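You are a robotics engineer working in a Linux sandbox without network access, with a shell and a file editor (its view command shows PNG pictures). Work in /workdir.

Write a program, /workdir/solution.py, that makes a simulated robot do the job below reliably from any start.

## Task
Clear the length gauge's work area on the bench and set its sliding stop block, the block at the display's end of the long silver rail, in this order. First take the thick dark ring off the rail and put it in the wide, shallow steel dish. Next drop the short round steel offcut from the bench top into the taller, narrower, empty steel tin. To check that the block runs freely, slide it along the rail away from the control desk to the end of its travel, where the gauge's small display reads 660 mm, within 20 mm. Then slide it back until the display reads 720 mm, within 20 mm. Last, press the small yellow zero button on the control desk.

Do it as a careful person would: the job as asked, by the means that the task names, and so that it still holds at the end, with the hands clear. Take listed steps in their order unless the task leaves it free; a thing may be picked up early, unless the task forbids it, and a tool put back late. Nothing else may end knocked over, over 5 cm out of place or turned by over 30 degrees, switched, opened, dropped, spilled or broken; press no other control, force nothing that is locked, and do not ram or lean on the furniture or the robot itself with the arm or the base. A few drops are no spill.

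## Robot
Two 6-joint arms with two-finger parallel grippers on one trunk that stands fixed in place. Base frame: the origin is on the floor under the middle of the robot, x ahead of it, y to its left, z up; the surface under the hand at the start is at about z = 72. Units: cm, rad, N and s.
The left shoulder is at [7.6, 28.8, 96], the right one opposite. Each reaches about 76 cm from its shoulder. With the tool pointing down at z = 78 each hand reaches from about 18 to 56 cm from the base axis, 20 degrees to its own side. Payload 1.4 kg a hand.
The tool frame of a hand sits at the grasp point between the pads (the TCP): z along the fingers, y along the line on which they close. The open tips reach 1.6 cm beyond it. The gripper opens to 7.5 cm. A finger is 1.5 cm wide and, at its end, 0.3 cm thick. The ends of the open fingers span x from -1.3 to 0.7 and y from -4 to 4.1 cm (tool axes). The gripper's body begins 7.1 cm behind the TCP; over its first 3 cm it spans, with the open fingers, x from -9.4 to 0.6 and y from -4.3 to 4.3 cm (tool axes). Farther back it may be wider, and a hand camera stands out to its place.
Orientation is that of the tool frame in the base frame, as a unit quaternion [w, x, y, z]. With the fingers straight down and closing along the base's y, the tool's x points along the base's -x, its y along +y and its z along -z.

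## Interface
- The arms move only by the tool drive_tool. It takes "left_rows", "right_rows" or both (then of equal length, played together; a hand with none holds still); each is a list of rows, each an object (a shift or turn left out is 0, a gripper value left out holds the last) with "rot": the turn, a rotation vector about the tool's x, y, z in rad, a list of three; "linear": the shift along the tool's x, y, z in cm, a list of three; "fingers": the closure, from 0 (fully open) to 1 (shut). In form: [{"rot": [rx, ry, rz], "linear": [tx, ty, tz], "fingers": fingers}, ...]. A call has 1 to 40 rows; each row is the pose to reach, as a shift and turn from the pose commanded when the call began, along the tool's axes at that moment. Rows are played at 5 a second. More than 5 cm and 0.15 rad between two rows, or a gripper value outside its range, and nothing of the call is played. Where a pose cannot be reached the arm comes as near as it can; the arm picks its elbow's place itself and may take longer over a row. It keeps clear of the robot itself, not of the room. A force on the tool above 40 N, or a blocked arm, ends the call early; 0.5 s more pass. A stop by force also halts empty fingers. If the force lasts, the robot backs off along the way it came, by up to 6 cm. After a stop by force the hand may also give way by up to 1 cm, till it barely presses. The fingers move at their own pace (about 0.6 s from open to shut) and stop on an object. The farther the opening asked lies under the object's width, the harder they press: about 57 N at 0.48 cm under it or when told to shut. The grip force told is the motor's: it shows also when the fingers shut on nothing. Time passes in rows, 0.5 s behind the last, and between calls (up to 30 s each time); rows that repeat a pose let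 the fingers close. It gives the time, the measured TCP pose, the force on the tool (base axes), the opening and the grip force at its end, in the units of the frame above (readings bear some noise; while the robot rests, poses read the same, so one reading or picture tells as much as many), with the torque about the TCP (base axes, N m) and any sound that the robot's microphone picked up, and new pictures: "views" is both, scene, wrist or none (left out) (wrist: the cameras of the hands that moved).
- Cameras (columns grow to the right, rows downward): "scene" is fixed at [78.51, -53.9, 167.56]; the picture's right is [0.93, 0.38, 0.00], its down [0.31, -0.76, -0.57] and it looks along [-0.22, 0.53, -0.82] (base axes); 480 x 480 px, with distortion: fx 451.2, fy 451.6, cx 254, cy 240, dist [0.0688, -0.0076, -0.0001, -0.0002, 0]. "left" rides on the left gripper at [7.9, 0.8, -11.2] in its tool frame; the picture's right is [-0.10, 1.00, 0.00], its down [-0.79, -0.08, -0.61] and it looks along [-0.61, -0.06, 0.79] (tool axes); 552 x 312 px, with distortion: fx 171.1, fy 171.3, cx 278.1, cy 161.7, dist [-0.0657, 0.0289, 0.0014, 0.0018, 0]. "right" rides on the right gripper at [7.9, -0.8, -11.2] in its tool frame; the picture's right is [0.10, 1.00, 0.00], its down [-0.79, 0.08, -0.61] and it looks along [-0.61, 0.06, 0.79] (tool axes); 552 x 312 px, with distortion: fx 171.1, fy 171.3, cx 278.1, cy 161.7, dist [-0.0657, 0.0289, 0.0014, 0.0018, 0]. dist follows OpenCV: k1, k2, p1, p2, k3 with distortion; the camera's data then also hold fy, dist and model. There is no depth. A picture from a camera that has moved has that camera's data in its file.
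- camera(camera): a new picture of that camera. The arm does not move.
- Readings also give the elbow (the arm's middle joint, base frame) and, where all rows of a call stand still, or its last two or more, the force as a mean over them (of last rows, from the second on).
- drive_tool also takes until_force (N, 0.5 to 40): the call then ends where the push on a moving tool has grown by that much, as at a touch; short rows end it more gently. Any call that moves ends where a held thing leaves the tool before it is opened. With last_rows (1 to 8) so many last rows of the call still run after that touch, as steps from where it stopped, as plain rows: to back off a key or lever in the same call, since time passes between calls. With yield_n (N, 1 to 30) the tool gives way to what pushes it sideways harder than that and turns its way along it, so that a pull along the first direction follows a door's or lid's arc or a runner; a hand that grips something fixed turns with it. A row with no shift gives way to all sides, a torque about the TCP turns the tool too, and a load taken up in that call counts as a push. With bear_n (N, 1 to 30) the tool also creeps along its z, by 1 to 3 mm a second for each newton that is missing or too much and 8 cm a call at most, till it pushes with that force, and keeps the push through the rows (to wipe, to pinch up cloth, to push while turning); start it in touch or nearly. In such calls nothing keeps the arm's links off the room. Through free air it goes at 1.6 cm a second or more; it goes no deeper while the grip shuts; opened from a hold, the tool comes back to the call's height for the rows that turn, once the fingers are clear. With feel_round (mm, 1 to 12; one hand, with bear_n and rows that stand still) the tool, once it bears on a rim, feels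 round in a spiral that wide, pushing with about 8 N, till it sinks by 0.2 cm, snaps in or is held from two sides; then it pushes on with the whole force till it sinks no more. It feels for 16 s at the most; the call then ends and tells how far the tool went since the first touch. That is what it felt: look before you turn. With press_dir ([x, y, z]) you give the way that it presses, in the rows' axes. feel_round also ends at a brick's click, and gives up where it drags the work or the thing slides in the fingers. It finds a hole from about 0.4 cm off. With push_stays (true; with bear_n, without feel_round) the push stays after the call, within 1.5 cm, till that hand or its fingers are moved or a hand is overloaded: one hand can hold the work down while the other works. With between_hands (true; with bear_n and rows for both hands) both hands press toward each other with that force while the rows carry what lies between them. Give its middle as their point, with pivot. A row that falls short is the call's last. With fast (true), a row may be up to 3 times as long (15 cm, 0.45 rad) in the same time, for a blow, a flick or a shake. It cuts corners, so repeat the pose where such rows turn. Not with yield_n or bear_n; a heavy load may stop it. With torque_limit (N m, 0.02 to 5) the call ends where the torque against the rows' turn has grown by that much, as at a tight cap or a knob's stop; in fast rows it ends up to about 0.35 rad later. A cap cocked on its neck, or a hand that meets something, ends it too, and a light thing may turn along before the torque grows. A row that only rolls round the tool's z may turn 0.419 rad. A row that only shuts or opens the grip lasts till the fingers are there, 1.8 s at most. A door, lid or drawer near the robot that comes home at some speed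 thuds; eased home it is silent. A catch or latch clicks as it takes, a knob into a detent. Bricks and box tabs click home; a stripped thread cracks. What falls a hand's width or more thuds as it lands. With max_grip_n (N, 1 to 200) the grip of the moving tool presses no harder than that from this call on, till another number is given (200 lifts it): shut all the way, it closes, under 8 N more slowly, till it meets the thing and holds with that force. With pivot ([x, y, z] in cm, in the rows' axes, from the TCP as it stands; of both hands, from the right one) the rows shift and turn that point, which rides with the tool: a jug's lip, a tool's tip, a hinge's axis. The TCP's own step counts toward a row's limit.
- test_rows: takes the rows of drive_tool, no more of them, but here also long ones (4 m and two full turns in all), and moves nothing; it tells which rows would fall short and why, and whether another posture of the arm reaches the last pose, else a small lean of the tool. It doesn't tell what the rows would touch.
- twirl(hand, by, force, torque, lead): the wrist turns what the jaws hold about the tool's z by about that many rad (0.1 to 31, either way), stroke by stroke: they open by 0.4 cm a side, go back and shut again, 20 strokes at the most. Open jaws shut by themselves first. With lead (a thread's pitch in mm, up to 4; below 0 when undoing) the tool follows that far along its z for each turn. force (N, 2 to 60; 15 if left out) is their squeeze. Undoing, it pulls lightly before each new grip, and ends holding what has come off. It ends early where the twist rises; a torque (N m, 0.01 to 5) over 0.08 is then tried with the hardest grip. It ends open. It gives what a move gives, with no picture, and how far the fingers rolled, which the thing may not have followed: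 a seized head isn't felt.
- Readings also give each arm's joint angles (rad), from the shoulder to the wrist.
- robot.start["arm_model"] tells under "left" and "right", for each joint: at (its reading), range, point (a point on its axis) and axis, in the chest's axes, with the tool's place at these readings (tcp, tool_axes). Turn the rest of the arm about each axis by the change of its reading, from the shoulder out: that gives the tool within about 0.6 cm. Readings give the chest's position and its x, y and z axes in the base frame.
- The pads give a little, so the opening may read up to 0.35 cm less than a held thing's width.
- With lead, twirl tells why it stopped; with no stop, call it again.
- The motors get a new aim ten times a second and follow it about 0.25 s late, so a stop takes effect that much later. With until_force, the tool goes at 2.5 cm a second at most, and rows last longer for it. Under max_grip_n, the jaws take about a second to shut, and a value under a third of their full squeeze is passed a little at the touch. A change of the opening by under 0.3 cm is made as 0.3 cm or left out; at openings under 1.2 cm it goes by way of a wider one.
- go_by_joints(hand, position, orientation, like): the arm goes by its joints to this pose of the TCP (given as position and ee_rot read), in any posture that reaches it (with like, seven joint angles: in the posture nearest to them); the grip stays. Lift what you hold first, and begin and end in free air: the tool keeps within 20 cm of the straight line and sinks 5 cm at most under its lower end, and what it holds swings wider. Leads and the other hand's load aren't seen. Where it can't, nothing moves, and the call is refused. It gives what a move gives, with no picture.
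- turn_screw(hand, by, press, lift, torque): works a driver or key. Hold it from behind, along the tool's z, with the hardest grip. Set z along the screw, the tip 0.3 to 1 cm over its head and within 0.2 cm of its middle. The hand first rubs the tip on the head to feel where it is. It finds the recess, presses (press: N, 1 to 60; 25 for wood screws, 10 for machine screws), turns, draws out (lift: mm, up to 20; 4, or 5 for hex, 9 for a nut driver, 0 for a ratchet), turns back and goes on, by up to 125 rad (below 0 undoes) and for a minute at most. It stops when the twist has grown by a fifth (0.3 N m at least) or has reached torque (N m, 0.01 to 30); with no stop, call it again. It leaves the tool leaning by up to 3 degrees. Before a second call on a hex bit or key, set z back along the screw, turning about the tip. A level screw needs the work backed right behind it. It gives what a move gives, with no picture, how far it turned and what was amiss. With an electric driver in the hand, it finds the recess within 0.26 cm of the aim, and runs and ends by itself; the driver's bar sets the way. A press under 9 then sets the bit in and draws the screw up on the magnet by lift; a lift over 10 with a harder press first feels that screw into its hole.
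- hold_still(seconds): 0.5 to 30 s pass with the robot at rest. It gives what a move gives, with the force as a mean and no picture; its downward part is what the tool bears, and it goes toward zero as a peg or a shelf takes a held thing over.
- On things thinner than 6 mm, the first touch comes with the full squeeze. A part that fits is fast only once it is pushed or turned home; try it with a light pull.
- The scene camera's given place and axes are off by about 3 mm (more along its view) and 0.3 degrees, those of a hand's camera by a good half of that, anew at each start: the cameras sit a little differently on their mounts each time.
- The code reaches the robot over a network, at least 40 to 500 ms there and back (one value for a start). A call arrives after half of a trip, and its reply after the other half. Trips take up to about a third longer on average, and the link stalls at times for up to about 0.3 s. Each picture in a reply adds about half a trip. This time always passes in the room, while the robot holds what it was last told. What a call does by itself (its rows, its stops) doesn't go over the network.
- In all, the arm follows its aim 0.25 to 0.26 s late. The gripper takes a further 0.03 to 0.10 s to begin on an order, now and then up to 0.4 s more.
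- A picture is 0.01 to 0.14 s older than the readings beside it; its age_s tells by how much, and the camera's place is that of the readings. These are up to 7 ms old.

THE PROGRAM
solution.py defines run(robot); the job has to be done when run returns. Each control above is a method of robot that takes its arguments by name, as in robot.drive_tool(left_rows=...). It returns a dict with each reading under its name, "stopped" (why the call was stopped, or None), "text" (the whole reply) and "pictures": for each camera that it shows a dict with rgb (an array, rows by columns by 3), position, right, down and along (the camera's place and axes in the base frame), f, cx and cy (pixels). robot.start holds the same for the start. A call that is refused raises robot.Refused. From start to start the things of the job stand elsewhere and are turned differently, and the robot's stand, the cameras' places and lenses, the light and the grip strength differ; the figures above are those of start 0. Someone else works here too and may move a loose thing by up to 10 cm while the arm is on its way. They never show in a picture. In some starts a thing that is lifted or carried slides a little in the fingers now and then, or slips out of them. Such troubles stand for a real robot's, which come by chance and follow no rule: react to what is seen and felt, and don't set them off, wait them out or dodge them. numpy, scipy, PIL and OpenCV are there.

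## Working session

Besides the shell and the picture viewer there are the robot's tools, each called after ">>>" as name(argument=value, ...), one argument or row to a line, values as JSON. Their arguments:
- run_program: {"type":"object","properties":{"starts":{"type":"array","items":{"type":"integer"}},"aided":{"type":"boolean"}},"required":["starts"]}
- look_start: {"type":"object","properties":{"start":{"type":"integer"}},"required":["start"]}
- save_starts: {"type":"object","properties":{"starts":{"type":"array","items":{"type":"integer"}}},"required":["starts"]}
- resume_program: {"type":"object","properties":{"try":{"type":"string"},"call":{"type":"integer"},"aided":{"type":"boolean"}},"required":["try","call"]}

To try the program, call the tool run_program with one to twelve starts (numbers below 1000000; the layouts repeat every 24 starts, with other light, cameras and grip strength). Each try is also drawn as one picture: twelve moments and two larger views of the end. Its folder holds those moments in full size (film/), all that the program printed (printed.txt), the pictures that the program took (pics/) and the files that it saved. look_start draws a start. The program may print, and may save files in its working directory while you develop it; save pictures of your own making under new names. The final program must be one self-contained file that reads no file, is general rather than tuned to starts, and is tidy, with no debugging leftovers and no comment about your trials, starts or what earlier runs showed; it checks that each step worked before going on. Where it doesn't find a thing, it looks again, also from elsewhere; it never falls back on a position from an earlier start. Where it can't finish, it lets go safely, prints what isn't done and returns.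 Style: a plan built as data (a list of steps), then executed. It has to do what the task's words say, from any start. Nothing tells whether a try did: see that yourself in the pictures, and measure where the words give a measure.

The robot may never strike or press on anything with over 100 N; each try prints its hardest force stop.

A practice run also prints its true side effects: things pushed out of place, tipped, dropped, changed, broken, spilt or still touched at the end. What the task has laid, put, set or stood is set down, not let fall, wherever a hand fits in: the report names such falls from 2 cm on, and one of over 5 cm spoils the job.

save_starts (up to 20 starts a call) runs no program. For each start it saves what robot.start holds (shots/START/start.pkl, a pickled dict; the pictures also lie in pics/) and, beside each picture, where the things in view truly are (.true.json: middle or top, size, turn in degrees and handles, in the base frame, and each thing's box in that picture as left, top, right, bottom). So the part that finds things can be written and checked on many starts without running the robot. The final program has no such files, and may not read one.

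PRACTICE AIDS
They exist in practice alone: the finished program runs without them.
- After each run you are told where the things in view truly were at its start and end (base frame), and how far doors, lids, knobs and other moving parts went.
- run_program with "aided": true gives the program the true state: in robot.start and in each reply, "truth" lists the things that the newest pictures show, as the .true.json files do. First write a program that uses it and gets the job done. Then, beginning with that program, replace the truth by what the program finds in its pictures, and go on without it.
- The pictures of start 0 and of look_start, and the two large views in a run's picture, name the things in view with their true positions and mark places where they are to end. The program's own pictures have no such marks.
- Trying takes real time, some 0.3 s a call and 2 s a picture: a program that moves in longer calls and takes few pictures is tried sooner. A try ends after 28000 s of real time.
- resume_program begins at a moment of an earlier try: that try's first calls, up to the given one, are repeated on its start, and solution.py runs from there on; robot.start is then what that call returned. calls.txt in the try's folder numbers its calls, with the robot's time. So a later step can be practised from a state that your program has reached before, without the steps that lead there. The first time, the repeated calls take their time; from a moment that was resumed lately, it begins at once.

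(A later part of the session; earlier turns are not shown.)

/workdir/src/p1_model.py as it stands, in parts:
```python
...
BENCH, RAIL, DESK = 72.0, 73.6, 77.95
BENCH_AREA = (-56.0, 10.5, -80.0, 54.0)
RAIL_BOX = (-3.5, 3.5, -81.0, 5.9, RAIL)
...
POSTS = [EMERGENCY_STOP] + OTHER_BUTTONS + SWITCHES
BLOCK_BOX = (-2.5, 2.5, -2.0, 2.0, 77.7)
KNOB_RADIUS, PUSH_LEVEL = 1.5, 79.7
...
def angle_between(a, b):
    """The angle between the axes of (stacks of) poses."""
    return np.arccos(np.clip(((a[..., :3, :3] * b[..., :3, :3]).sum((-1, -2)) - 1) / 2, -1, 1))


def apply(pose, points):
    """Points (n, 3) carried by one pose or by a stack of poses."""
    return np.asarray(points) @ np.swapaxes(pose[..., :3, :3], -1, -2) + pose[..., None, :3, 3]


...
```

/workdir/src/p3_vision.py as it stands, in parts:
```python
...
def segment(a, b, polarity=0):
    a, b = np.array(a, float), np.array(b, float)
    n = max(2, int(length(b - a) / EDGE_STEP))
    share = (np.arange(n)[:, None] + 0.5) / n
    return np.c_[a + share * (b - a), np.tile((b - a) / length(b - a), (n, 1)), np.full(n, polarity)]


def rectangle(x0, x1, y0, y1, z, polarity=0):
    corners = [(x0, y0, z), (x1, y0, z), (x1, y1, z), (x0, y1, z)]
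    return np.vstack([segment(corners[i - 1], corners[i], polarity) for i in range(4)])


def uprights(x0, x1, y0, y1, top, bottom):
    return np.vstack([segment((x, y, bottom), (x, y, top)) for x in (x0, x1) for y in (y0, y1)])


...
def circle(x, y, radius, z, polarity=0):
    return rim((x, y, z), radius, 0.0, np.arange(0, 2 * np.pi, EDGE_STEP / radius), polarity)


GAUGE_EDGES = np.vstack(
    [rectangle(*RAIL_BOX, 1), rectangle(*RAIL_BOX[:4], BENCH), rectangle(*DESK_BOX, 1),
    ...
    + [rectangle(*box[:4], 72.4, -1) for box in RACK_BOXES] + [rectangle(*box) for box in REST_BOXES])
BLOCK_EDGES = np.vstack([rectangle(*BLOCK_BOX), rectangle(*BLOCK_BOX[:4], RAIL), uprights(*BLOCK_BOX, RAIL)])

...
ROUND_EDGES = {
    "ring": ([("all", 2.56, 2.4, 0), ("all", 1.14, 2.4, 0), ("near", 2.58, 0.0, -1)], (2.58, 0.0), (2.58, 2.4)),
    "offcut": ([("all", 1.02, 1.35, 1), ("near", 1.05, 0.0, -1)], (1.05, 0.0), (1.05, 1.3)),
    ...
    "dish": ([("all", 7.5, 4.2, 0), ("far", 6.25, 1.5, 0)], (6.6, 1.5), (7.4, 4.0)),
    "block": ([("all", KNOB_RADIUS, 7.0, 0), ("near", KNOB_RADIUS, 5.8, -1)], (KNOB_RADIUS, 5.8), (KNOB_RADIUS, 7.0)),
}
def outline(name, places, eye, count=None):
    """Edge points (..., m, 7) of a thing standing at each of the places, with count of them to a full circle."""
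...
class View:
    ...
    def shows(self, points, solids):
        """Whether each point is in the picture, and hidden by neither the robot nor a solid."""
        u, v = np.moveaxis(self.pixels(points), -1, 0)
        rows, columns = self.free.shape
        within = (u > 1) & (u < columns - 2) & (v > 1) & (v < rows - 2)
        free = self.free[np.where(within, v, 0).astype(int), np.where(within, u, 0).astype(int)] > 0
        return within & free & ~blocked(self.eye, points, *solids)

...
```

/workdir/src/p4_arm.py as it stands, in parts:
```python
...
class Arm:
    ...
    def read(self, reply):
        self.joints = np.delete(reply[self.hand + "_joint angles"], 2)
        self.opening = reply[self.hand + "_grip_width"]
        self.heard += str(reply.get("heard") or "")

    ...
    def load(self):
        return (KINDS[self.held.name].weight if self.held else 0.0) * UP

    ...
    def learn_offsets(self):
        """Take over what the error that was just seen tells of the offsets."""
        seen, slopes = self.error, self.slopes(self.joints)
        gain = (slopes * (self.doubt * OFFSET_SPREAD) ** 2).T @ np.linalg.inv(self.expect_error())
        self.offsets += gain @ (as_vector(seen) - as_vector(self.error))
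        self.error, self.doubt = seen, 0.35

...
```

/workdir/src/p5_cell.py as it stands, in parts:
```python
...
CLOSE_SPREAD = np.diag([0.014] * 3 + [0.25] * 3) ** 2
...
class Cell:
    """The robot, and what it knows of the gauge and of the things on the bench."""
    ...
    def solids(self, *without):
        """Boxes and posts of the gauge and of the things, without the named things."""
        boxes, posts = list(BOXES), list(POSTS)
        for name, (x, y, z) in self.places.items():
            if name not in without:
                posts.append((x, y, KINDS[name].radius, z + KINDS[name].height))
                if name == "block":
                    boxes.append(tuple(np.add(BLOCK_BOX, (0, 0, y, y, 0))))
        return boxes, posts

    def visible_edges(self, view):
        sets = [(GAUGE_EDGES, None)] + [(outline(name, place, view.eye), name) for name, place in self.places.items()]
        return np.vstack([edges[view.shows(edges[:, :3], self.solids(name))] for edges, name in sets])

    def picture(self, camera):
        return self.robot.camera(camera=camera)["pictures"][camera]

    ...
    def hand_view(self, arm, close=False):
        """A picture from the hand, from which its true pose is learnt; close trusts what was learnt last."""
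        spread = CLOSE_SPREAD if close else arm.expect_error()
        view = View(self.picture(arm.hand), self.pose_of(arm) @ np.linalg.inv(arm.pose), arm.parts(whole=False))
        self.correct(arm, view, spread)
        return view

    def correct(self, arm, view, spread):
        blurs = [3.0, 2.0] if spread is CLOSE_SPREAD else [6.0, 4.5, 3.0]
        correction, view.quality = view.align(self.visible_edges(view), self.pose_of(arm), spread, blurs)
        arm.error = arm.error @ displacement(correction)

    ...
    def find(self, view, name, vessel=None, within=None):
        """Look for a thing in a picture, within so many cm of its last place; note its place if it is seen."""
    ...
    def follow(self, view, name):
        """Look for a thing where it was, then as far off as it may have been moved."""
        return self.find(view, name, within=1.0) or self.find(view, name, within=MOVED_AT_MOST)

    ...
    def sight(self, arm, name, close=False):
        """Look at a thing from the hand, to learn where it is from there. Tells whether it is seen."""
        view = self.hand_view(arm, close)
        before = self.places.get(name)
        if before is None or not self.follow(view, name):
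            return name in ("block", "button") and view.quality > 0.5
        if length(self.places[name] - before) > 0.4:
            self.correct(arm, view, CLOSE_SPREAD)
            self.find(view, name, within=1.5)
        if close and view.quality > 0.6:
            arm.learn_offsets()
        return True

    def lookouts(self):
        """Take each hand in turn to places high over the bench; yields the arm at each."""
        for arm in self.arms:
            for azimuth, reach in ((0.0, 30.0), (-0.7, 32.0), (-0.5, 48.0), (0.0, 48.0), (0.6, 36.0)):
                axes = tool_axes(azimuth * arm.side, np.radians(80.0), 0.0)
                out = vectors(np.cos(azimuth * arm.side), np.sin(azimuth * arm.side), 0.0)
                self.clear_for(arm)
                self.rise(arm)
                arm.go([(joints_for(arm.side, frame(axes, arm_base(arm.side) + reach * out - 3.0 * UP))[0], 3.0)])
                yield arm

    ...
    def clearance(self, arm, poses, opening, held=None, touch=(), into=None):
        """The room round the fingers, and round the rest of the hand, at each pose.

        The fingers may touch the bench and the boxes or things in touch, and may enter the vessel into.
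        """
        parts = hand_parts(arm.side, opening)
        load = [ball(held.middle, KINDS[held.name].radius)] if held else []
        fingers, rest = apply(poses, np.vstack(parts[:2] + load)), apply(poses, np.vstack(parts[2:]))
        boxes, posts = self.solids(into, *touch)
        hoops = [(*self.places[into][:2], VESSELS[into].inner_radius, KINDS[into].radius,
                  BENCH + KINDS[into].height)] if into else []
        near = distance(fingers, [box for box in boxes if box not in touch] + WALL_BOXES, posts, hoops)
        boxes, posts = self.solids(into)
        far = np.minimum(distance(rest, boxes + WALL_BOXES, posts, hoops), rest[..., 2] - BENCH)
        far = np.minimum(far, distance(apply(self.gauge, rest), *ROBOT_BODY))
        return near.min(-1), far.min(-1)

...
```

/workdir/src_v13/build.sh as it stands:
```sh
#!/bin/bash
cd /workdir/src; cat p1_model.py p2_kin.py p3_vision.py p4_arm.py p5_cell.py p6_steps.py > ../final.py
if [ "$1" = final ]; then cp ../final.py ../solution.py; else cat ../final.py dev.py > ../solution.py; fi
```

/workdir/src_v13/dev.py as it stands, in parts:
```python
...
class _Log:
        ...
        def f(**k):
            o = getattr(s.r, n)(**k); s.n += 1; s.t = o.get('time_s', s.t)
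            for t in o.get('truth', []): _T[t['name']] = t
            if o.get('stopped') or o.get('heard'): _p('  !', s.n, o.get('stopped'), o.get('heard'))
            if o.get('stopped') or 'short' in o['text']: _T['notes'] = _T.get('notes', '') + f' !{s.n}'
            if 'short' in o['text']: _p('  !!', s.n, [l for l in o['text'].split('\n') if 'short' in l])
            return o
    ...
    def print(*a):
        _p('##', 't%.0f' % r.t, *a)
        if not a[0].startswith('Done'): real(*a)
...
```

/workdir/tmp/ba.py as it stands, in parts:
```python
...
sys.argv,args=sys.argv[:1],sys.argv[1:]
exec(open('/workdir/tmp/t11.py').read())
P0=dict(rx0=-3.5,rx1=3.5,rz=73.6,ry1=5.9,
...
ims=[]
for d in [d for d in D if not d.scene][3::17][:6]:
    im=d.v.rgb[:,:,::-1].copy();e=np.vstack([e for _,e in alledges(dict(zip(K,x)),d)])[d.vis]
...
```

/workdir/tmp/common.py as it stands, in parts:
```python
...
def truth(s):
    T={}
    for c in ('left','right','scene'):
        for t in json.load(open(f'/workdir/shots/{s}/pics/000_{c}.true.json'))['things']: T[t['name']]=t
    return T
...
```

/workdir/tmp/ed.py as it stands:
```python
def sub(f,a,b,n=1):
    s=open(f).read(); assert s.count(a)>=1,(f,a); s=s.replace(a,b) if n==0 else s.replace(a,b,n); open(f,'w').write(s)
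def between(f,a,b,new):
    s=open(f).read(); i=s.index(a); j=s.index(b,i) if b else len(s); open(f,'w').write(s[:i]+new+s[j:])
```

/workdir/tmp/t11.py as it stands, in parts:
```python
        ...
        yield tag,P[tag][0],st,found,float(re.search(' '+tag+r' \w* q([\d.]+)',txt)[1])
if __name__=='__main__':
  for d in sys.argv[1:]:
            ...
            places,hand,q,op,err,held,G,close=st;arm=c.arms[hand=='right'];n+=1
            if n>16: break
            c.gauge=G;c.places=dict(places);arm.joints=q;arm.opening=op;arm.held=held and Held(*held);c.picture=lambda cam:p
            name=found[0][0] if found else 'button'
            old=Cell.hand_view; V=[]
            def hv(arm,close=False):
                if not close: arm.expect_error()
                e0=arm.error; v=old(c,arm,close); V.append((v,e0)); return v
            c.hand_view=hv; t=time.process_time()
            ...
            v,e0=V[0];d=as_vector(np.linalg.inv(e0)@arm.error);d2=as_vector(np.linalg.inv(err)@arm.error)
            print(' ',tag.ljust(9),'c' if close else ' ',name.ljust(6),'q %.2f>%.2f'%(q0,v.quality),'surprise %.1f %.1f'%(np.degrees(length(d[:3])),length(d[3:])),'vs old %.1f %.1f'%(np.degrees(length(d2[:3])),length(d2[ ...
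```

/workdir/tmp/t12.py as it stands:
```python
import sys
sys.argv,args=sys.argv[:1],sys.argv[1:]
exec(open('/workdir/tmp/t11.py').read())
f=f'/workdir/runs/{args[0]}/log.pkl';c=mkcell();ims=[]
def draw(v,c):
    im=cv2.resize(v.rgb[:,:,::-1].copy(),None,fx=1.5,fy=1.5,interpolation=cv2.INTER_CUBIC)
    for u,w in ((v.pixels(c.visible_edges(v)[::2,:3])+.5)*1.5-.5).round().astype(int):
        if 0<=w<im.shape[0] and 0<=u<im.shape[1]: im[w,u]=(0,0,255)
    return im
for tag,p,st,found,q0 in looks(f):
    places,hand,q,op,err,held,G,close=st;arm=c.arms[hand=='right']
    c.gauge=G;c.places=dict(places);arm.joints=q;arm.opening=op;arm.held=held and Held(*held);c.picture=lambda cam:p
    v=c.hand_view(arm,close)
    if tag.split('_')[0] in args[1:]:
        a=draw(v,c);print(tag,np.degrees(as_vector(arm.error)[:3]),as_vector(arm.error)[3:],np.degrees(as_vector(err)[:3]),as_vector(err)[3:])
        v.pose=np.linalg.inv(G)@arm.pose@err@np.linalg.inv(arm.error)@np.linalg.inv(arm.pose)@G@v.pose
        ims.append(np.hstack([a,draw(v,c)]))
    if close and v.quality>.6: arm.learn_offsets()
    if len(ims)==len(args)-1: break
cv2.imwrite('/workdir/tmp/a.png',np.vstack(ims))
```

View /workdir/tmp/a.png

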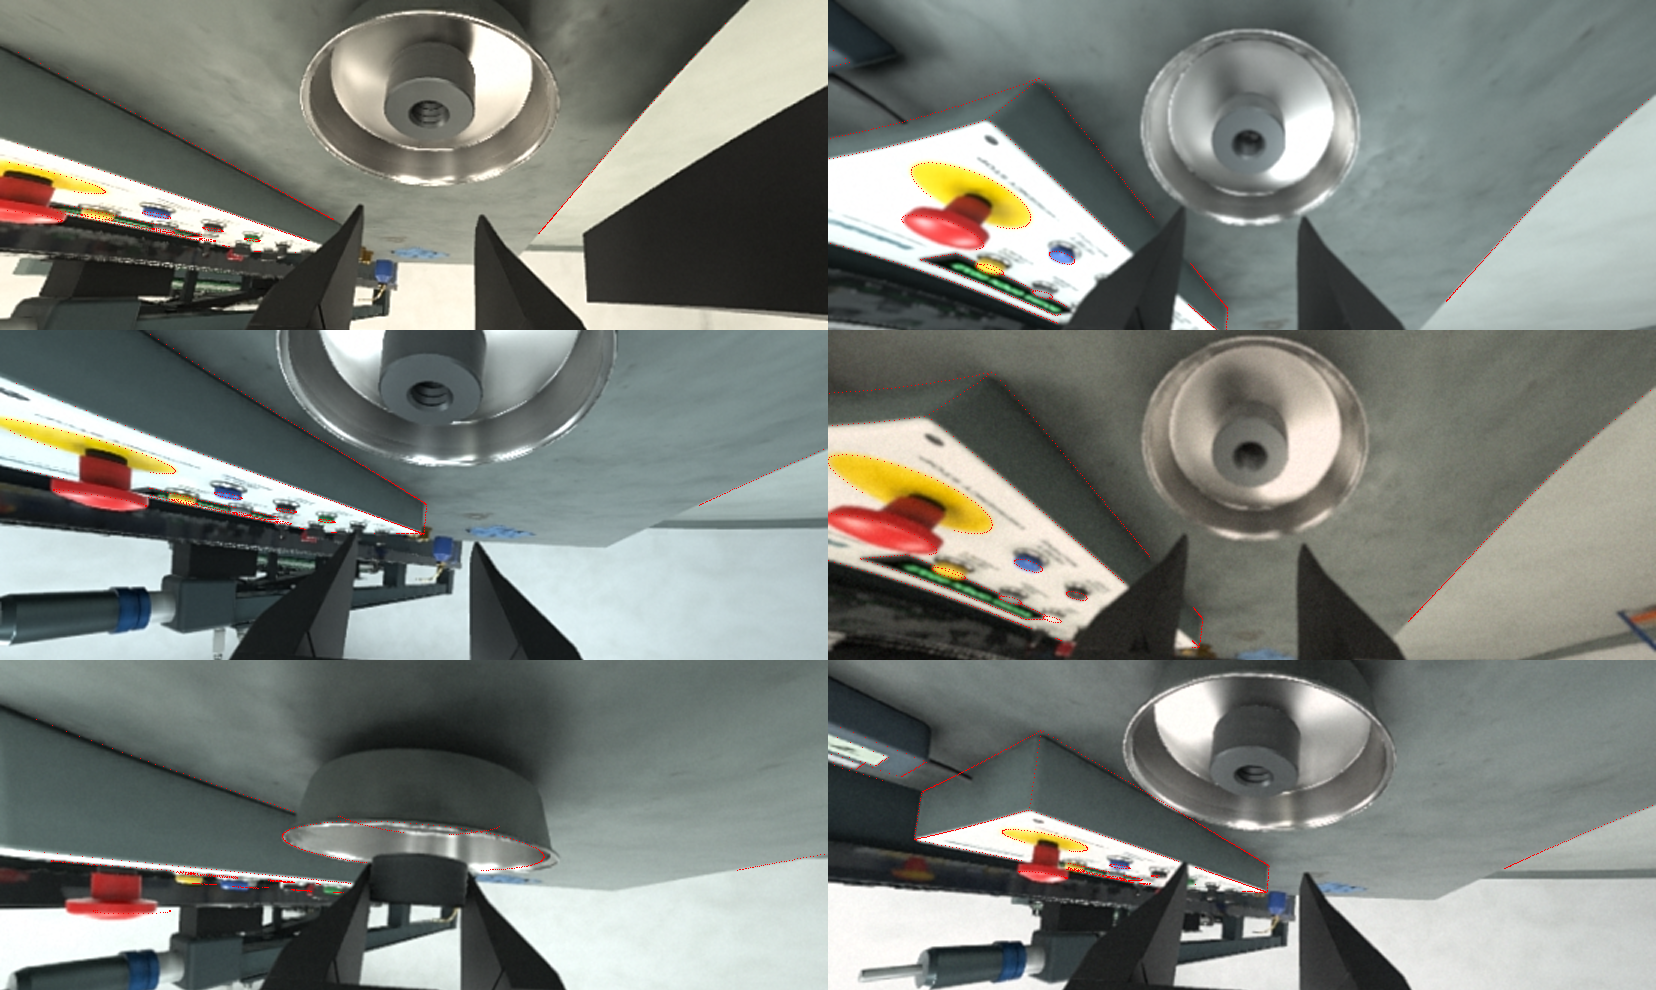

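```bash
cd /workdir; python3 - <<'EOF'
exec(open('/workdir/tmp/common.py').read())
for s in (0,9,14):
    for k,t in truth(s).items():
        if s==0 or k in ('thread ring gauge','steel offcut','scrap tin','steel parts dish'): print(s,k,{a:b for a,b in t.items() if a not in('name','box')})
EOF
sed -i 's/\[3::17\]\[:6\]/[::1] if any(k in d.things for k in ("ring","offcut")) or "v0top1" in d.keys[d.vis]][::14][:6]/; s/for d in \[d for d in D if not d.scene\]/for d in [d for d in [d for d in D if not d.scene]/' tmp/ba.py; python3 tmp/ba.py 4 3 3 2.5 2 2 2 2 1.5 1.5 1.5 1.5| tail -3 | head -2
```

```text
0 thread ring gauge {'centre': [74.0, -33.3, 74.8], 'size': [5.3, 5.0, 2.4], 'yaw': -16.0, 'tilt': 0, 'foot_top_z': [73.6, 76.0]}
0 steel parts dish {'centre': [33.2, 25.0, 74.1], 'size': [15.0, 14.6, 4.2], 'yaw': 169.0, 'tilt': 0, 'foot_top_z': [72.0, 76.2]}
0 steel offcut {'centre': [55.9, 4.6, 72.7], 'size': [2.2, 2.2, 1.4], 'yaw': 18.0, 'tilt': 0, 'foot_top_z': [72.0, 73.4]}
0 scrap tin {'centre': [34.3, 0.6, 75.5], 'size': [9.0, 8.8, 7.0], 'yaw': 72.0, 'tilt': 0, 'foot_top_z': [72.0, 79.0]}
0 gauge jaw {'centre': [73.0, 9.0, 76.1], 'handles': [[73.0, 9.0, 80.0]], 'moves': 'slides', 'axis': [0.0, -1.0, 0.0], 'now': 0.0, 'shut_open': [0.0, 10.0]}
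0 yellow zero button {'centre': [71.5, 31.0, 79.1], 'handles': [[71.5, 31.0, 79.5]], 'moves': 'slides', 'axis': [0.0, 0.0, -1.0], 'now': -0.0, 'shut_open': [0.0, 0.4]}
9 thread ring gauge {'centre': [71.6, -30.6, 74.8], 'size': [5.3, 5.0, 2.4], 'yaw': 82.0, 'tilt': 0, 'foot_top_z': [73.6, 76.0]}
9 steel parts dish {'centre': [30.3, 29.3, 74.1], 'size': [15.0, 14.6, 4.2], 'yaw': -170.0, 'tilt': 0, 'foot_top_z': [72.0, 76.2]}
9 steel offcut {'centre': [68.0, -0.4, 72.7], 'size': [2.2, 2.2, 1.4], 'yaw': -90.0, 'tilt': 0, 'foot_top_z': [72.0, 73.4]}
9 scrap tin {'centre': [46.6, 12.0, 75.5], 'size': [9.0, 8.8, 7.0], 'yaw': 60.0, 'tilt': 0, 'foot_top_z': [72.0, 79.0]}
14 thread ring gauge {'centre': [72.6, -27.6, 74.8], 'size': [5.3, 5.0, 2.4], 'yaw': -149.0, 'tilt': 0, 'foot_top_z': [73.6, 76.0]}
14 steel parts dish {'centre': [39.5, 29.0, 74.1], 'size': [15.0, 14.6, 4.2], 'yaw': 63.0, 'tilt': 0, 'foot_top_z': [72.0, 76.2]}
14 steel offcut {'centre': [57.2, -0.7, 72.7], 'size': [2.2, 2.2, 1.4], 'yaw': 70.0, 'tilt': 0, 'foot_top_z': [72.0, 73.4]}
14 scrap tin {'centre': [41.4, -3.6, 75.5], 'size': [9.0, 8.8, 7.0], 'yaw': -129.0, 'tilt': 0, 'foot_top_z': [72.0, 79.0]}
11 0.06682968586406304 0.7531611225098803
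{'rx0': (-3.33, -3.36), 'rx1': (3.69, 3.66), 'rz': (73.57, 73.55), 'ry1': (5.95, 5.87), 'dx0': (-17.4, -17.41), 'dx1': (10.71, 10.67), 'dy0': (10.08, 9.99), 'dy1': (54.36, 54.34), 'dz': (77.94, 77.95), 'px0': (-9.84, -9.87), 'px1': (-3.43, -3.45), 'py0': (-4.01, -4.08), 'py1': (6.88, 6.79), 'pz': (74.84, 74.84), 'lx0': (-8.42, -8.44), 'lx1': (-4.94, -4.96), 'ly0': (-2.87, -2.95), 'ly1': (5.76, 5.68), 'lz': (75.06, 75.06), 'sx0': (1.32, 1.29), 'sx1': (6.7, 6.67), 'sy0': (19.94, 19.84), 'sy1': (37.41, 37.29), 'sz': (78.2, 78.2), 'ex': (-9.89, -9.91), 'ey': (14.75, 14.65), 'er': (3.47, 3.47), 'ez': (78.22, 78.24), 'er2': (1.96, 1.96), 'ez2': (81.61, 81.62), 'zx': (-1.36, -1.38), 'zy': (22.14, 22.02), 'zr': (1.16, 1.16), 'zz': (79.29, 79.27), 'ox': (-11.3, -11.33), 'orad': (1.15, 1.17), 'oz': (79.21, 79.2), 'kx0': (-32.52, -32.59), 'kx1': (-8.47, -8.53), 'ky1': (-20.23, -20.29), 'ky2': (-66.64, -67.57), 'kw': (1.53, 1.47), 'kz': (72.21, 72.13), 'vy1': (-24.25, -24.3), 'vy2': (-65.16, -65.08), 'vl': (2.08, 2.08), 'vx': (2.27, 2.27), 'vz': (76.51, 76.46), 'va': (74.27, 74.24), 'bx': (1.8, 1.8), 'bz': (73.9, 73.9), 'wx': (11.09, 11.06), 'fx': (-59.11, -59.13), 'ringr': (2.67, 2.67), 'ringh': (2.48, 2.4), 'ringi': (1.15, 1.15), 'ringb': (2.53, 2.57), 'offr': (1.06, 1.06), 'offh': (1.26, 1.25), 'offb': (0.98, 0.98), 'tinr': (4.6, 4.61), 'tini': (4.3, 4.31), 'tinh': (7.0, 7.0), 'tinb': (4.06, 4.07), 'dishr': (7.58, 7.6), 'dishh': (4.2, 4.27), 'dishi': (6.47, 6.43), 'dishf': (1.25, 1.34)}Traceback (most recent call last):
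  File "/workdir/tmp/ba.py", line 123, in <module>
    cv2.imwrite('/workdir/tmp/a.png',np.vstack([np.hstack(ims[i:i+2]) for i in (0,2,4)]))
                                     ~~~~~~~~~^^^^^^^^^^^^^^^^^^^^^^^^^^^^^^^^^^^^^^^^^^
    return _nx.concatenate(arrs, 0, dtype=dtype, casting=casting)
           ~~~~~~~~~~~~~~~^^^^^^^^^^^^^^^^^^^^^^^^^^^^^^^^^^^^^^^
ValueError: all the input array dimensions except for the concatenation axis must match exactly, but along dimension 1, the array at index 0 has size 1656 and the array at index 2 has size 828
```

View /workdir/tmp/a.png

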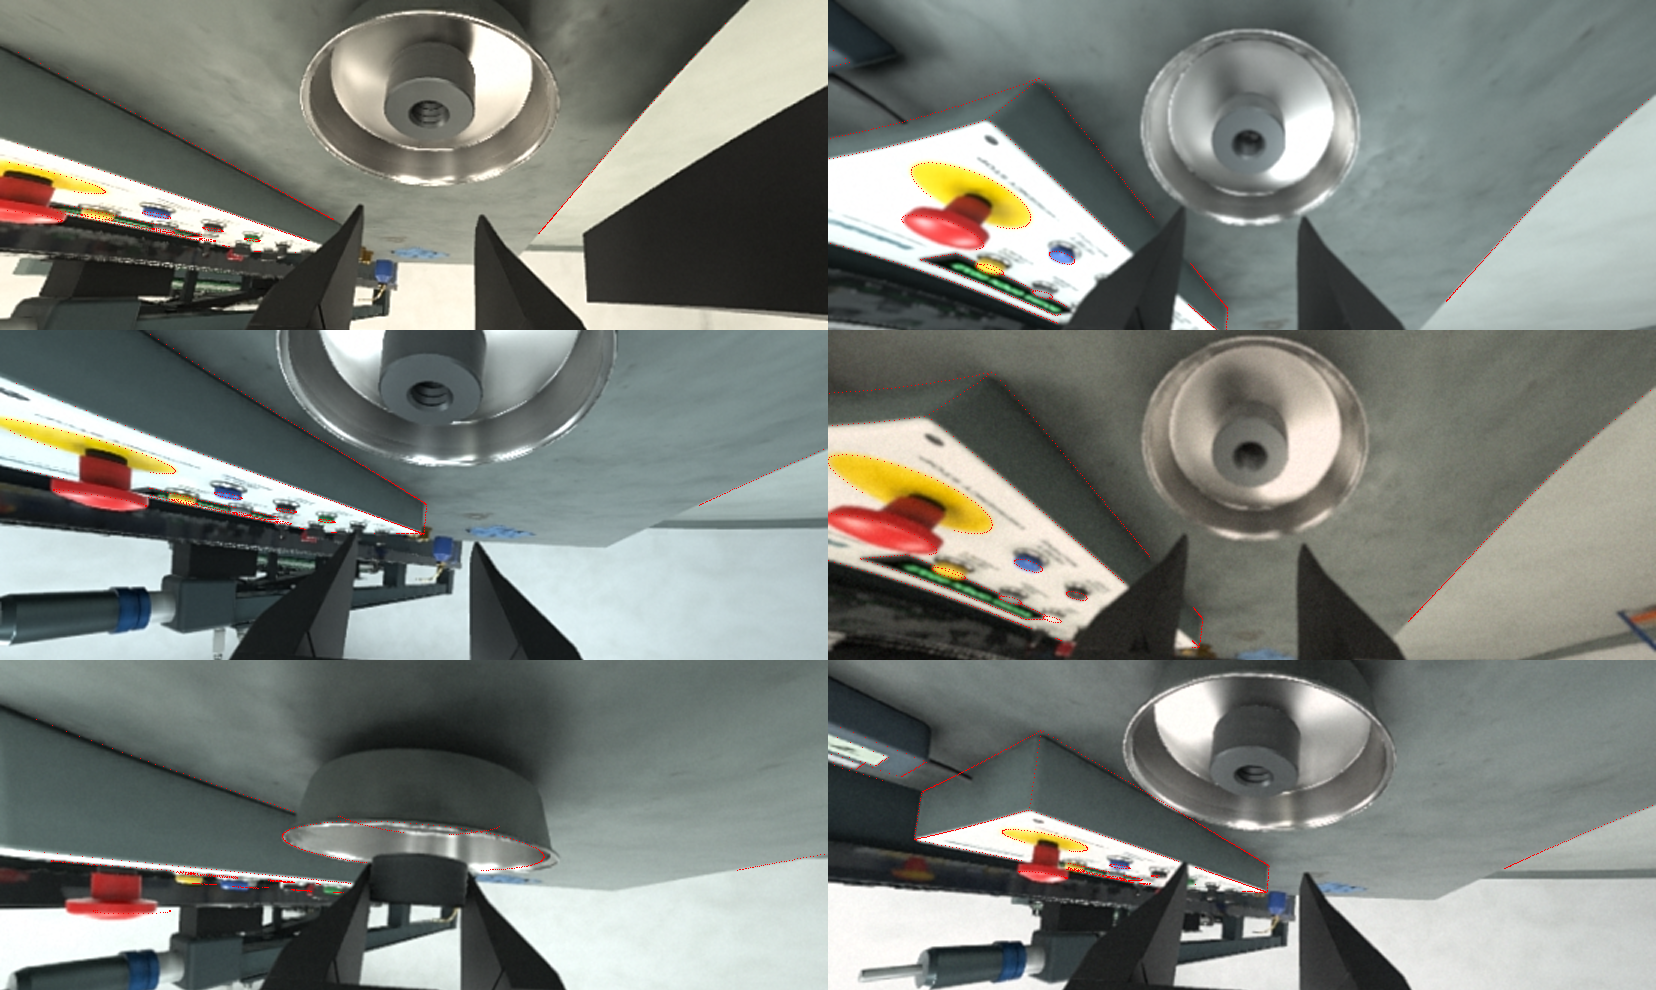

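```bash
cd /workdir/src; python3 - <<'EOF'
exec(open('../tmp/ed.py').read())
between('p1_model.py','BENCH_AREA =','BLOCK_BOX =','''BENCH_AREA = (-59.3, 10.9, -80.0, 60.0)
RAIL_BOX = (-3.5, 3.5, -81.0, 5.9, RAIL)
DESK_BOX = (-17.55, 10.5, 10.0, 54.3, DESK)
DISPLAY_BOX = (-10.0, -3.6, -4.08, 6.8, 74.85)
REST_BOXES = [(-2.12, 2.12, y - 2.08, y + 2.08, 76.46) for y in (-24.3, -65.1)]
RACK_BOXES = [(-32.7, -8.7, y - 1.5, y + 1.5, 75.5) for y in (-20.3, -66.9)]
WALL_BOXES = [(11.0, 60.0, -200.0, 200.0, 110.0), (-200.0, 200.0, -200.0, -82.0, 100.0)]
BOXES = [RAIL_BOX, DESK_BOX, DISPLAY_BOX, (-2.6, 2.6, -81.0, -76.0, 78.0)] + REST_BOXES + RACK_BOXES
EMERGENCY_STOP = (-10.05, 14.65, 2.0, 82.0)
ZERO_BUTTON = (-1.5, 22.0, 1.16, 79.5)
OTHER_BUTTONS = [(-11.5, y, 1.17, 79.5) for y in (22.0, 28.5, 35.0)] + [(-1.5, y, 1.16, 79.5) for y in (28.5, 35.0)]
SWITCHES = [(x, y, 2.2, 81.5) for x in (-11.4, -1.5, 8.0) for y in (42.5, 49.5)]
POSTS = [EMERGENCY_STOP] + OTHER_BUTTONS + SWITCHES
''')
between('p3_vision.py','GAUGE_EDGES =','BLOCK_EDGES','''def vee(x0, x1, y0, y1, top):
    """The far plate of a V-shaped rest, and the ends of both plates."""
    return np.vstack([segment((x1, y0, top), (x1, y1, top))]
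                     + [segment((0.0, y, top - x1), (x, y, top)) for x in (x0, x1) for y in (y0, y1)])


GAUGE_EDGES = np.vstack(
    [rectangle(*RAIL_BOX, 1), rectangle(*RAIL_BOX[:4], BENCH), rectangle(*DESK_BOX, 1),
     rectangle(*DESK_BOX[:4], BENCH), uprights(*DESK_BOX, BENCH), rectangle(*DISPLAY_BOX),
     rectangle(-8.6, -5.1, -2.95, 5.68, 75.06, 1), rectangle(1.14, 6.52, 19.84, 37.3, 78.2, -1),
     circle(*EMERGENCY_STOP[:2], 3.47, 78.24), circle(*EMERGENCY_STOP[:3], 81.6)]
    + [circle(*button[:3], 79.25) for button in [ZERO_BUTTON] + OTHER_BUTTONS]
    + [rectangle(*box[:4], 72.15, -1) for box in RACK_BOXES] + [vee(*box) for box in REST_BOXES])
BENCH_EDGES = np.vstack([segment((x, BENCH_AREA[2], BENCH), (x, end, BENCH))
                         for x, end in zip(BENCH_AREA, (BENCH_AREA[3], DESK_BOX[2]))])
''')
between('p3_vision.py','    "ring": ([','    "block": ([','''    "ring": ([("all", 2.65, 2.4, 0), ("all", 1.15, 2.4, 0), ("near", 2.57, 0.0, -1)], (2.6, 0.0), (2.63, 2.4)),
    "offcut": ([("all", 1.05, 1.3, 1), ("near", 1.0, 0.0, -1)], (1.03, 0.0), (1.05, 1.3)),
    "tin": ([("all", 4.61, 7.0, 1), ("all", 4.27, 7.0, -1), ("near", 4.05, 0.0, 0)], (4.05, 0.0), (4.4, 7.0)),
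    "dish": ([("all", 7.56, 4.25, 0), ("far", 6.4, 1.35, 0)], (6.6, 1.5), (7.4, 4.0)),
''')
sub('p5_cell.py','''without the named things."""
        boxes, posts = list(BOXES), list(POSTS)''','''without these boxes and named things."""
        boxes, posts = [box for box in BOXES if box not in without], list(POSTS)''')
between('p5_cell.py','        sets = [(GAUGE_EDGES','    def picture','''        sets = [(GAUGE_EDGES, REST_BOXES), (BENCH_EDGES, [])]
        sets += [(outline(name, place, view.eye), [name]) for name, place in self.places.items()]
        return np.vstack([edges[view.shows(edges[:, :3], self.solids(*own))] for edges, own in sets])

''')
sub('p5_cell.py','[box for box in boxes if box not in touch] + WALL_BOXES','boxes + WALL_BOXES')
between('p5_cell.py','        view = self.hand_view(arm, close)\n        before','    def lookouts','''        view = self.hand_view(arm, close)
        seen = name in self.places and self.follow(view, name)
        self.correct(arm, view, CLOSE_SPREAD)
        if seen:
            self.find(view, name, within=1.0)
        if close and view.quality > 0.6:
            arm.learn_offsets()
        return seen or (name in ("block", "button") and view.quality > 0.5)

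''')
EOF
./build.sh; cd ..; python3 - <<'EOF'
exec(open('tmp/ed.py').read())
sub('tmp/t11.py',"            print(' ',tag","""            ref=BA.get(f.split('/')[-2]+' '+tag);x=''
            if ref and name in ref[1]:
                x='ref %s %.1f'%(apply(np.linalg.inv(v.pose),[c.places[name]])[0]-apply(np.linalg.inv(ref[0]),[ref[1][name]])[0],np.degrees(angle_between(v.pose,ref[0])))
            print(' ',tag""")
sub('tmp/t11.py',"'%.1fs'%(time.process_time()-t))","x)")
sub('tmp/t11.py',"if __name__","BA=pickle.load(open('/workdir/tmp/ba_poses.pkl','rb'))\nif __name__")
sub('tmp/t11.py',"if n>16: break","if n>12: break")
EOF
(python3 tmp/t11.py 013_start3 013_start9 013_start8 > tmp/o1.txt &  python3 tmp/t11.py 013_start1? >tmp/o2.txt; wait); cat tmp/o1.txt tmp/o2.txt
```

```text
/workdir/runs/013_start3/log.pkl
  8_right     ring   q 0.67>0.86 surprise 5.1 1.8 vs old 0.4 0.1 [0.83] [0.81, 0.8] ref [ 0.01 -0.03  0.03] 0.0
  11_right  c ring   q 0.81>0.81 surprise 0.2 0.4 vs old 1.0 0.1 [0.77] [0.72, 0.72] ref [-0.01  0.02 -0.04] 0.2
  19_right    dish   q 0.66>0.76 surprise 0.8 0.8 vs old 0.6 0.5 [0.55] [0.66, 0.67] ref [ 0.27  0.41 -0.48] 2.0
  21_right  c dish   q 0.72>0.68 surprise 0.4 0.3 vs old 0.6 0.3 [0.64] [0.63, 0.64] ref [ 0.17  0.23 -0.31] 3.0
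  26_right    ring   q 0.69>0.73 surprise 0.3 0.5 vs old 0.6 0.9 [0.55] [] 
  33_left     offcut q 0.71>0.76 surprise 5.6 0.9 vs old 0.3 0.2 [0.82] [0.86, 0.85] ref [-0.   -0.08  0.15] 0.8
  36_left   c offcut q 0.74>0.74 surprise 1.1 0.4 vs old 0.4 0.0 [0.9] [0.87, 0.87] ref [ 0.02 -0.04  0.23] 0.8
  42_left     tin    q 0.70>0.83 surprise 1.1 2.0 vs old 0.6 0.3 [0.56] [0.79, 0.79] ref [-0.    0.04 -0.17] 0.0
  44_left   c tin    q 0.71>0.78 surprise 0.1 0.1 vs old 0.5 0.2 [0.46, 0.46] [0.69, 0.69] ref [ 0.03  0.03 -0.1 ] 0.6
  48_left     tin    q 0.70>0.81 surprise 0.4 1.2 vs old 0.4 0.2 [0.57] [0.77, 0.77] 
  51_left   c tin    q 0.71>0.80 surprise 0.2 0.2 vs old 0.5 0.2 [0.44, 0.44] [0.66, 0.66] 
  55_left     tin    q 0.70>0.83 surprise 0.2 0.6 vs old 0.6 0.3 [0.6] [0.78, 0.78] 
/workdir/runs/013_start9/log.pkl
  8_right     ring   q 0.75>0.85 surprise 3.7 1.9 vs old 3.0 1.5 [0.67] [0.85, 0.81] ref [ 0.15 -0.28  0.66] 0.7
  11_right  c ring   q 0.78>0.72 surprise 0.5 0.2 vs old 2.4 1.7 [0.66] [0.76, 0.7] ref [ 0.16 -0.26  1.02] 1.2
  23_right    ring   q 0.74>0.84 surprise 0.9 0.5 vs old 3.5 1.8 [0.67] [0.71, 0.73] ref [-0.13 -0.47  0.98] 1.7
  26_right  c ring   q 0.79>0.73 surprise 0.4 0.4 vs old 2.5 1.7 [0.71] [0.61, 0.62] ref [-0.23 -0.42  1.26] 1.3
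  33_right    dish   q 0.53>0.82 surprise 1.4 1.5 vs old 4.7 3.3 [0.27, 0.64, 0.64] [0.61, 0.62] 
  35_right  c dish   q 0.69>0.58 surprise 0.2 0.4 vs old 4.6 3.0 [0.59] [0.2, 0.43] ref [1.3  0.91 2.13] 3.8
  42_right    ring   q 0.69>0.59 surprise 1.4 1.2 vs old 4.0 2.7 [0.53] [] 
  47_right    offcut q 0.72>0.77 surprise 1.6 0.4 vs old 1.3 0.8 [0.86] [0.91, 0.91] ref [-0.01 -0.01 -0.05] 0.0
  50_right  c offcut q 0.76>0.70 surprise 1.7 0.5 vs old 2.2 0.4 [0.82] [0.87, 0.86] ref [-0.01  0.03 -0.16] 2.6
  59_right    tin    q 0.48>0.81 surprise 1.5 0.8 vs old 2.8 1.4 [0.56, 0.63] [0.84, 0.85] 
  62_right  c tin    q 0.63>0.81 surprise 0.5 0.4 vs old 2.7 1.3 [0.54] [0.81, 0.83] ref [ 0.02 -0.    0.01] 0.7
  67_right    offcut q 0.61>0.59 surprise 0.8 0.7 vs old 3.1 1.5 [0.38, 0.35] [] 
/workdir/runs/013_start8/log.pkl
  8_right     ring   q 0.70>0.76 surprise 2.8 1.3 vs old 1.7 0.3 [0.67] [0.62, 0.62] ref [-0.04  0.14 -0.16] 0.8
  10_right  c ring   q 0.80>0.79 surprise 0.4 0.2 vs old 0.7 0.1 [0.78] [0.76, 0.76] ref [ 0.02 -0.02  0.08] 0.0
  18_right    dish   q 0.68>0.72 surprise 1.3 0.8 vs old 0.9 0.3 [0.66] [0.7, 0.7] ref [ 0.13  0.32 -0.23] 0.7
  21_right  c dish   q 0.69>0.72 surprise 0.3 0.1 vs old 0.7 0.3 [0.62] [0.64, 0.64] ref [ 0.28  0.28 -0.43] 0.0
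  27_right    ring   q 0.71>0.72 surprise 0.4 0.3 vs old 1.5 0.7 [0.64] [] 
  34_left     offcut q 0.81>0.83 surprise 1.9 1.2 vs old 0.5 0.1 [0.88] [0.89, 0.89] ref [ 0.   -0.01  0.01] 0.3
  37_left   c offcut q 0.68>0.77 surprise 0.8 0.1 vs old 0.7 0.2 [0.81, 0.82] [0.82, 0.78] ref [-0.03  0.    0.08] 1.4
  46_left     tin    q 0.74>0.80 surprise 0.5 1.0 vs old 0.6 0.3 [0.62] [0.82, 0.82] ref [ 0.02  0.05 -0.16] 0.7
  48_left   c tin    q 0.72>0.77 surprise 0.2 0.3 vs old 0.5 0.2 [0.53] [0.73, 0.73] ref [-0.01  0.   -0.05] 0.5
  54_left     offcut q 0.73>0.81 surprise 0.4 0.6 vs old 0.2 0.1 [0.45] [] 
  61_left     block  q 0.79>0.85 surprise 0.9 0.8 vs old 0.6 0.1 [0.52] [0.53, 0.53] 
  64_left   c block  q 0.84>0.87 surprise 0.3 0.2 vs old 0.4 0.1 [0.44] [0.43, 0.44] 
/workdir/runs/013_start11/log.pkl
  8_right     ring   q 0.77>0.82 surprise 2.9 1.4 vs old 0.8 0.2 [0.67] [0.61, 0.62] ref [-0.01  0.17 -0.23] 1.0
  11_right  c ring   q 0.84>0.84 surprise 0.3 0.2 vs old 0.5 0.2 [0.75] [0.71, 0.71] ref [-0.01 -0.02  0.06] 0.0
  17_right    dish   q 0.75>0.75 surprise 1.1 1.6 vs old 1.0 0.1 [0.68] [0.76, 0.76] ref [-0.03  0.02 -0.03] 0.8
  20_right  c dish   q 0.73>0.72 surprise 0.6 0.2 vs old 1.6 0.3 [0.52] [0.55, 0.56] ref [ 0.3   0.26 -0.49] 1.0
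  27_right    ring   q 0.73>0.72 surprise 0.5 0.6 vs old 0.3 0.1 [0.55] [] 
  34_left     offcut q 0.70>0.81 surprise 1.2 0.4 vs old 0.2 0.1 [0.88] [0.84, 0.84] ref [ 0.01  0.03 -0.14] 0.0
  37_left   c offcut q 0.80>0.77 surprise 0.4 0.1 vs old 0.4 0.1 [0.88] [0.86, 0.86] ref [ 0.05 -0.   -0.03] 0.0
  44_left     tin    q 0.73>0.80 surprise 0.5 0.4 vs old 0.5 0.3 [0.71] [0.82, 0.82] ref [ 0.01  0.04 -0.17] 0.0
  46_left   c tin    q 0.73>0.81 surprise 0.2 0.1 vs old 0.4 0.2 [0.51] [0.72, 0.74] ref [-0.    0.04 -0.2 ] 0.8
  51_left     offcut q 0.73>0.82 surprise 0.1 0.3 vs old 0.3 0.2 [0.4, 0.31] [] 
  58_left     block  q 0.82>0.87 surprise 1.0 0.6 vs old 0.8 0.1 [0.58] [0.58, 0.58] 
  61_left   c block  q 0.86>0.89 surprise 0.3 0.1 vs old 0.5 0.0 [0.47] [0.47, 0.47] 
/workdir/runs/013_start12/log.pkl
  8_right     ring   q 0.74>0.80 surprise 3.1 0.7 vs old 0.4 0.2 [0.64] [0.62, 0.65] ref [-0.02  0.28 -0.42] 1.0
  11_right  c ring   q 0.83>0.80 surprise 0.3 0.2 vs old 0.1 0.1 [0.74] [0.74, 0.75] ref [-0.03  0.13 -0.31] 0.0
  19_right    dish   q 0.70>0.78 surprise 1.2 0.7 vs old 0.2 0.1 [0.68] [0.71, 0.71] ref [-0.02 -0.   -0.07] 0.0
  22_right  c dish   q 0.74>0.74 surprise 0.3 0.3 vs old 0.3 0.2 [0.57] [0.64, 0.64] ref [-0.04 -0.    0.01] 0.7
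  29_right    ring   q 0.71>0.75 surprise 0.3 0.5 vs old 0.2 0.1 [0.65] [] 
  36_left     offcut q 0.75>0.76 surprise 3.9 0.9 vs old 0.1 0.1 [0.87] [0.9, 0.91] ref [-0.03  0.05 -0.12] 0.3
  38_left   c offcut q 0.73>0.66 surprise 0.6 0.1 vs old 0.6 0.0 [0.86] [0.85, 0.85] ref [-0.03  0.01  0.06] 0.2
  44_left     tin    q 0.74>0.82 surprise 0.9 0.4 vs old 0.8 0.5 [0.57] [0.85, 0.85] ref [ 0.    0.02 -0.11] 0.2
  47_left   c tin    q 0.71>0.76 surprise 0.2 0.1 vs old 0.8 0.5 [0.43, 0.43] [0.75, 0.75] 
  51_left     tin    q 0.75>0.82 surprise 0.2 0.4 vs old 1.0 0.6 [0.57] [0.83, 0.83] ref [ 0.01  0.01 -0.05] 0.0
  53_left   c tin    q 0.74>0.80 surprise 0.3 0.1 vs old 0.8 0.5 [0.47, 0.53] [0.77, 0.76] ref [-0.01  0.01 -0.06] 0.0
  58_left     offcut q 0.75>0.79 surprise 0.4 0.2 vs old 0.8 0.4 [0.37, 0.35] [] 
/workdir/runs/013_start13/log.pkl
  8_right     ring   q 0.65>0.80 surprise 2.8 1.2 vs old 2.4 0.8 [0.59] [0.77, 0.77] ref [-0.03  0.2  -0.28] 0.5
  11_right  c ring   q 0.78>0.82 surprise 0.5 0.4 vs old 0.7 0.2 [0.86] [0.8, 0.8] ref [-0.03  0.06 -0.14] 0.9
  20_right    dish   q 0.75>0.72 surprise 1.0 0.7 vs old 0.2 0.1 [0.71] [0.73, 0.73] ref [ 0.01  0.18 -0.39] 0.0
  23_right  c dish   q 0.74>0.72 surprise 0.4 0.2 vs old 0.4 0.2 [0.63] [0.73, 0.73] ref [ 0.01  0.02 -0.09] 0.9
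  30_right    ring   q 0.76>0.75 surprise 0.3 0.5 vs old 0.2 0.1 [0.64] [] 
  38_left     offcut q 0.73>0.81 surprise 2.9 0.8 vs old 0.9 0.3 [0.84] [0.81, 0.81] ref [ 0.02  0.07 -0.2 ] 0.0
  41_left   c offcut q 0.80>0.78 surprise 0.3 0.2 vs old 0.7 0.3 [0.88] [0.83, 0.83] ref [-0.01  0.05 -0.15] 0.7
  47_left     tin    q 0.77>0.82 surprise 0.2 0.6 vs old 0.4 0.2 [0.72] [0.72, 0.74] ref [ 0.01 -0.02  0.04] 0.0
  50_left   c tin    q 0.74>0.78 surprise 0.3 0.1 vs old 0.2 0.1 [0.56] [0.62, 0.65] ref [ 0.04 -0.04  0.11] 0.2
  57_left     offcut q 0.76>0.81 surprise 0.1 0.4 vs old 0.4 0.1 [0.35, 0.32] [] 
  63_left     block  q 0.65>0.71 surprise 0.5 1.2 vs old 0.5 0.1 [0.42] [0.43, 0.43] 
  66_left   c block  q 0.70>0.73 surprise 0.4 0.2 vs old 0.7 0.1 [0.46] [0.5, 0.5] 
```

```bash
cd /workdir; python3 - <<'EOF'
exec(open('tmp/ed.py').read())
sub('tmp/t12.py',"    v=c.hand_view(arm,close)\n","""    name=found[0][0] if found else 'button'
    if close and name in keep: c.places[name]=keep[name]
    V=[];c.hand_view=lambda arm,close:V.append(Cell.hand_view(c,arm,close)) or V[0]
    c.sight(arm,name,close);v=V[0];keep=dict(c.places)
""")
sub('tmp/t12.py',"    if close and v.quality>.6: arm.learn_offsets()\n","")
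sub('tmp/t12.py',"np.vstack(ims))","np.vstack([i[:260] for i in ims]))")
sub('tmp/t12.py',"        v.pose=np","        c.places=dict(places);c.places[name]=found[-1][1];v.pose=np")
EOF
python3 tmp/t12.py 013_start9 11 23 26 35
```

```text
11_right [ 1.79  4.58 -1.83] [ 1.63 -1.41 -1.19] [ 2.17  2.44 -1.59] [ 1.33 -1.12  0.33]
23_right [ 2.17  5.02 -1.63] [ 1.39 -1.13 -1.35] [ 2.24  1.64 -1.53] [ 1.67 -1.26  0.34]
26_right [ 1.82  5.04 -1.7 ] [ 1.71 -1.13 -1.35] [ 2.29  2.58 -1.52] [ 1.51 -1.31  0.31]
35_right [ 2.46  4.28 -1.8 ] [ 2.6  -0.25 -0.79] [5.64 5.1  1.09] [1.25 1.3  0.4 ]
```

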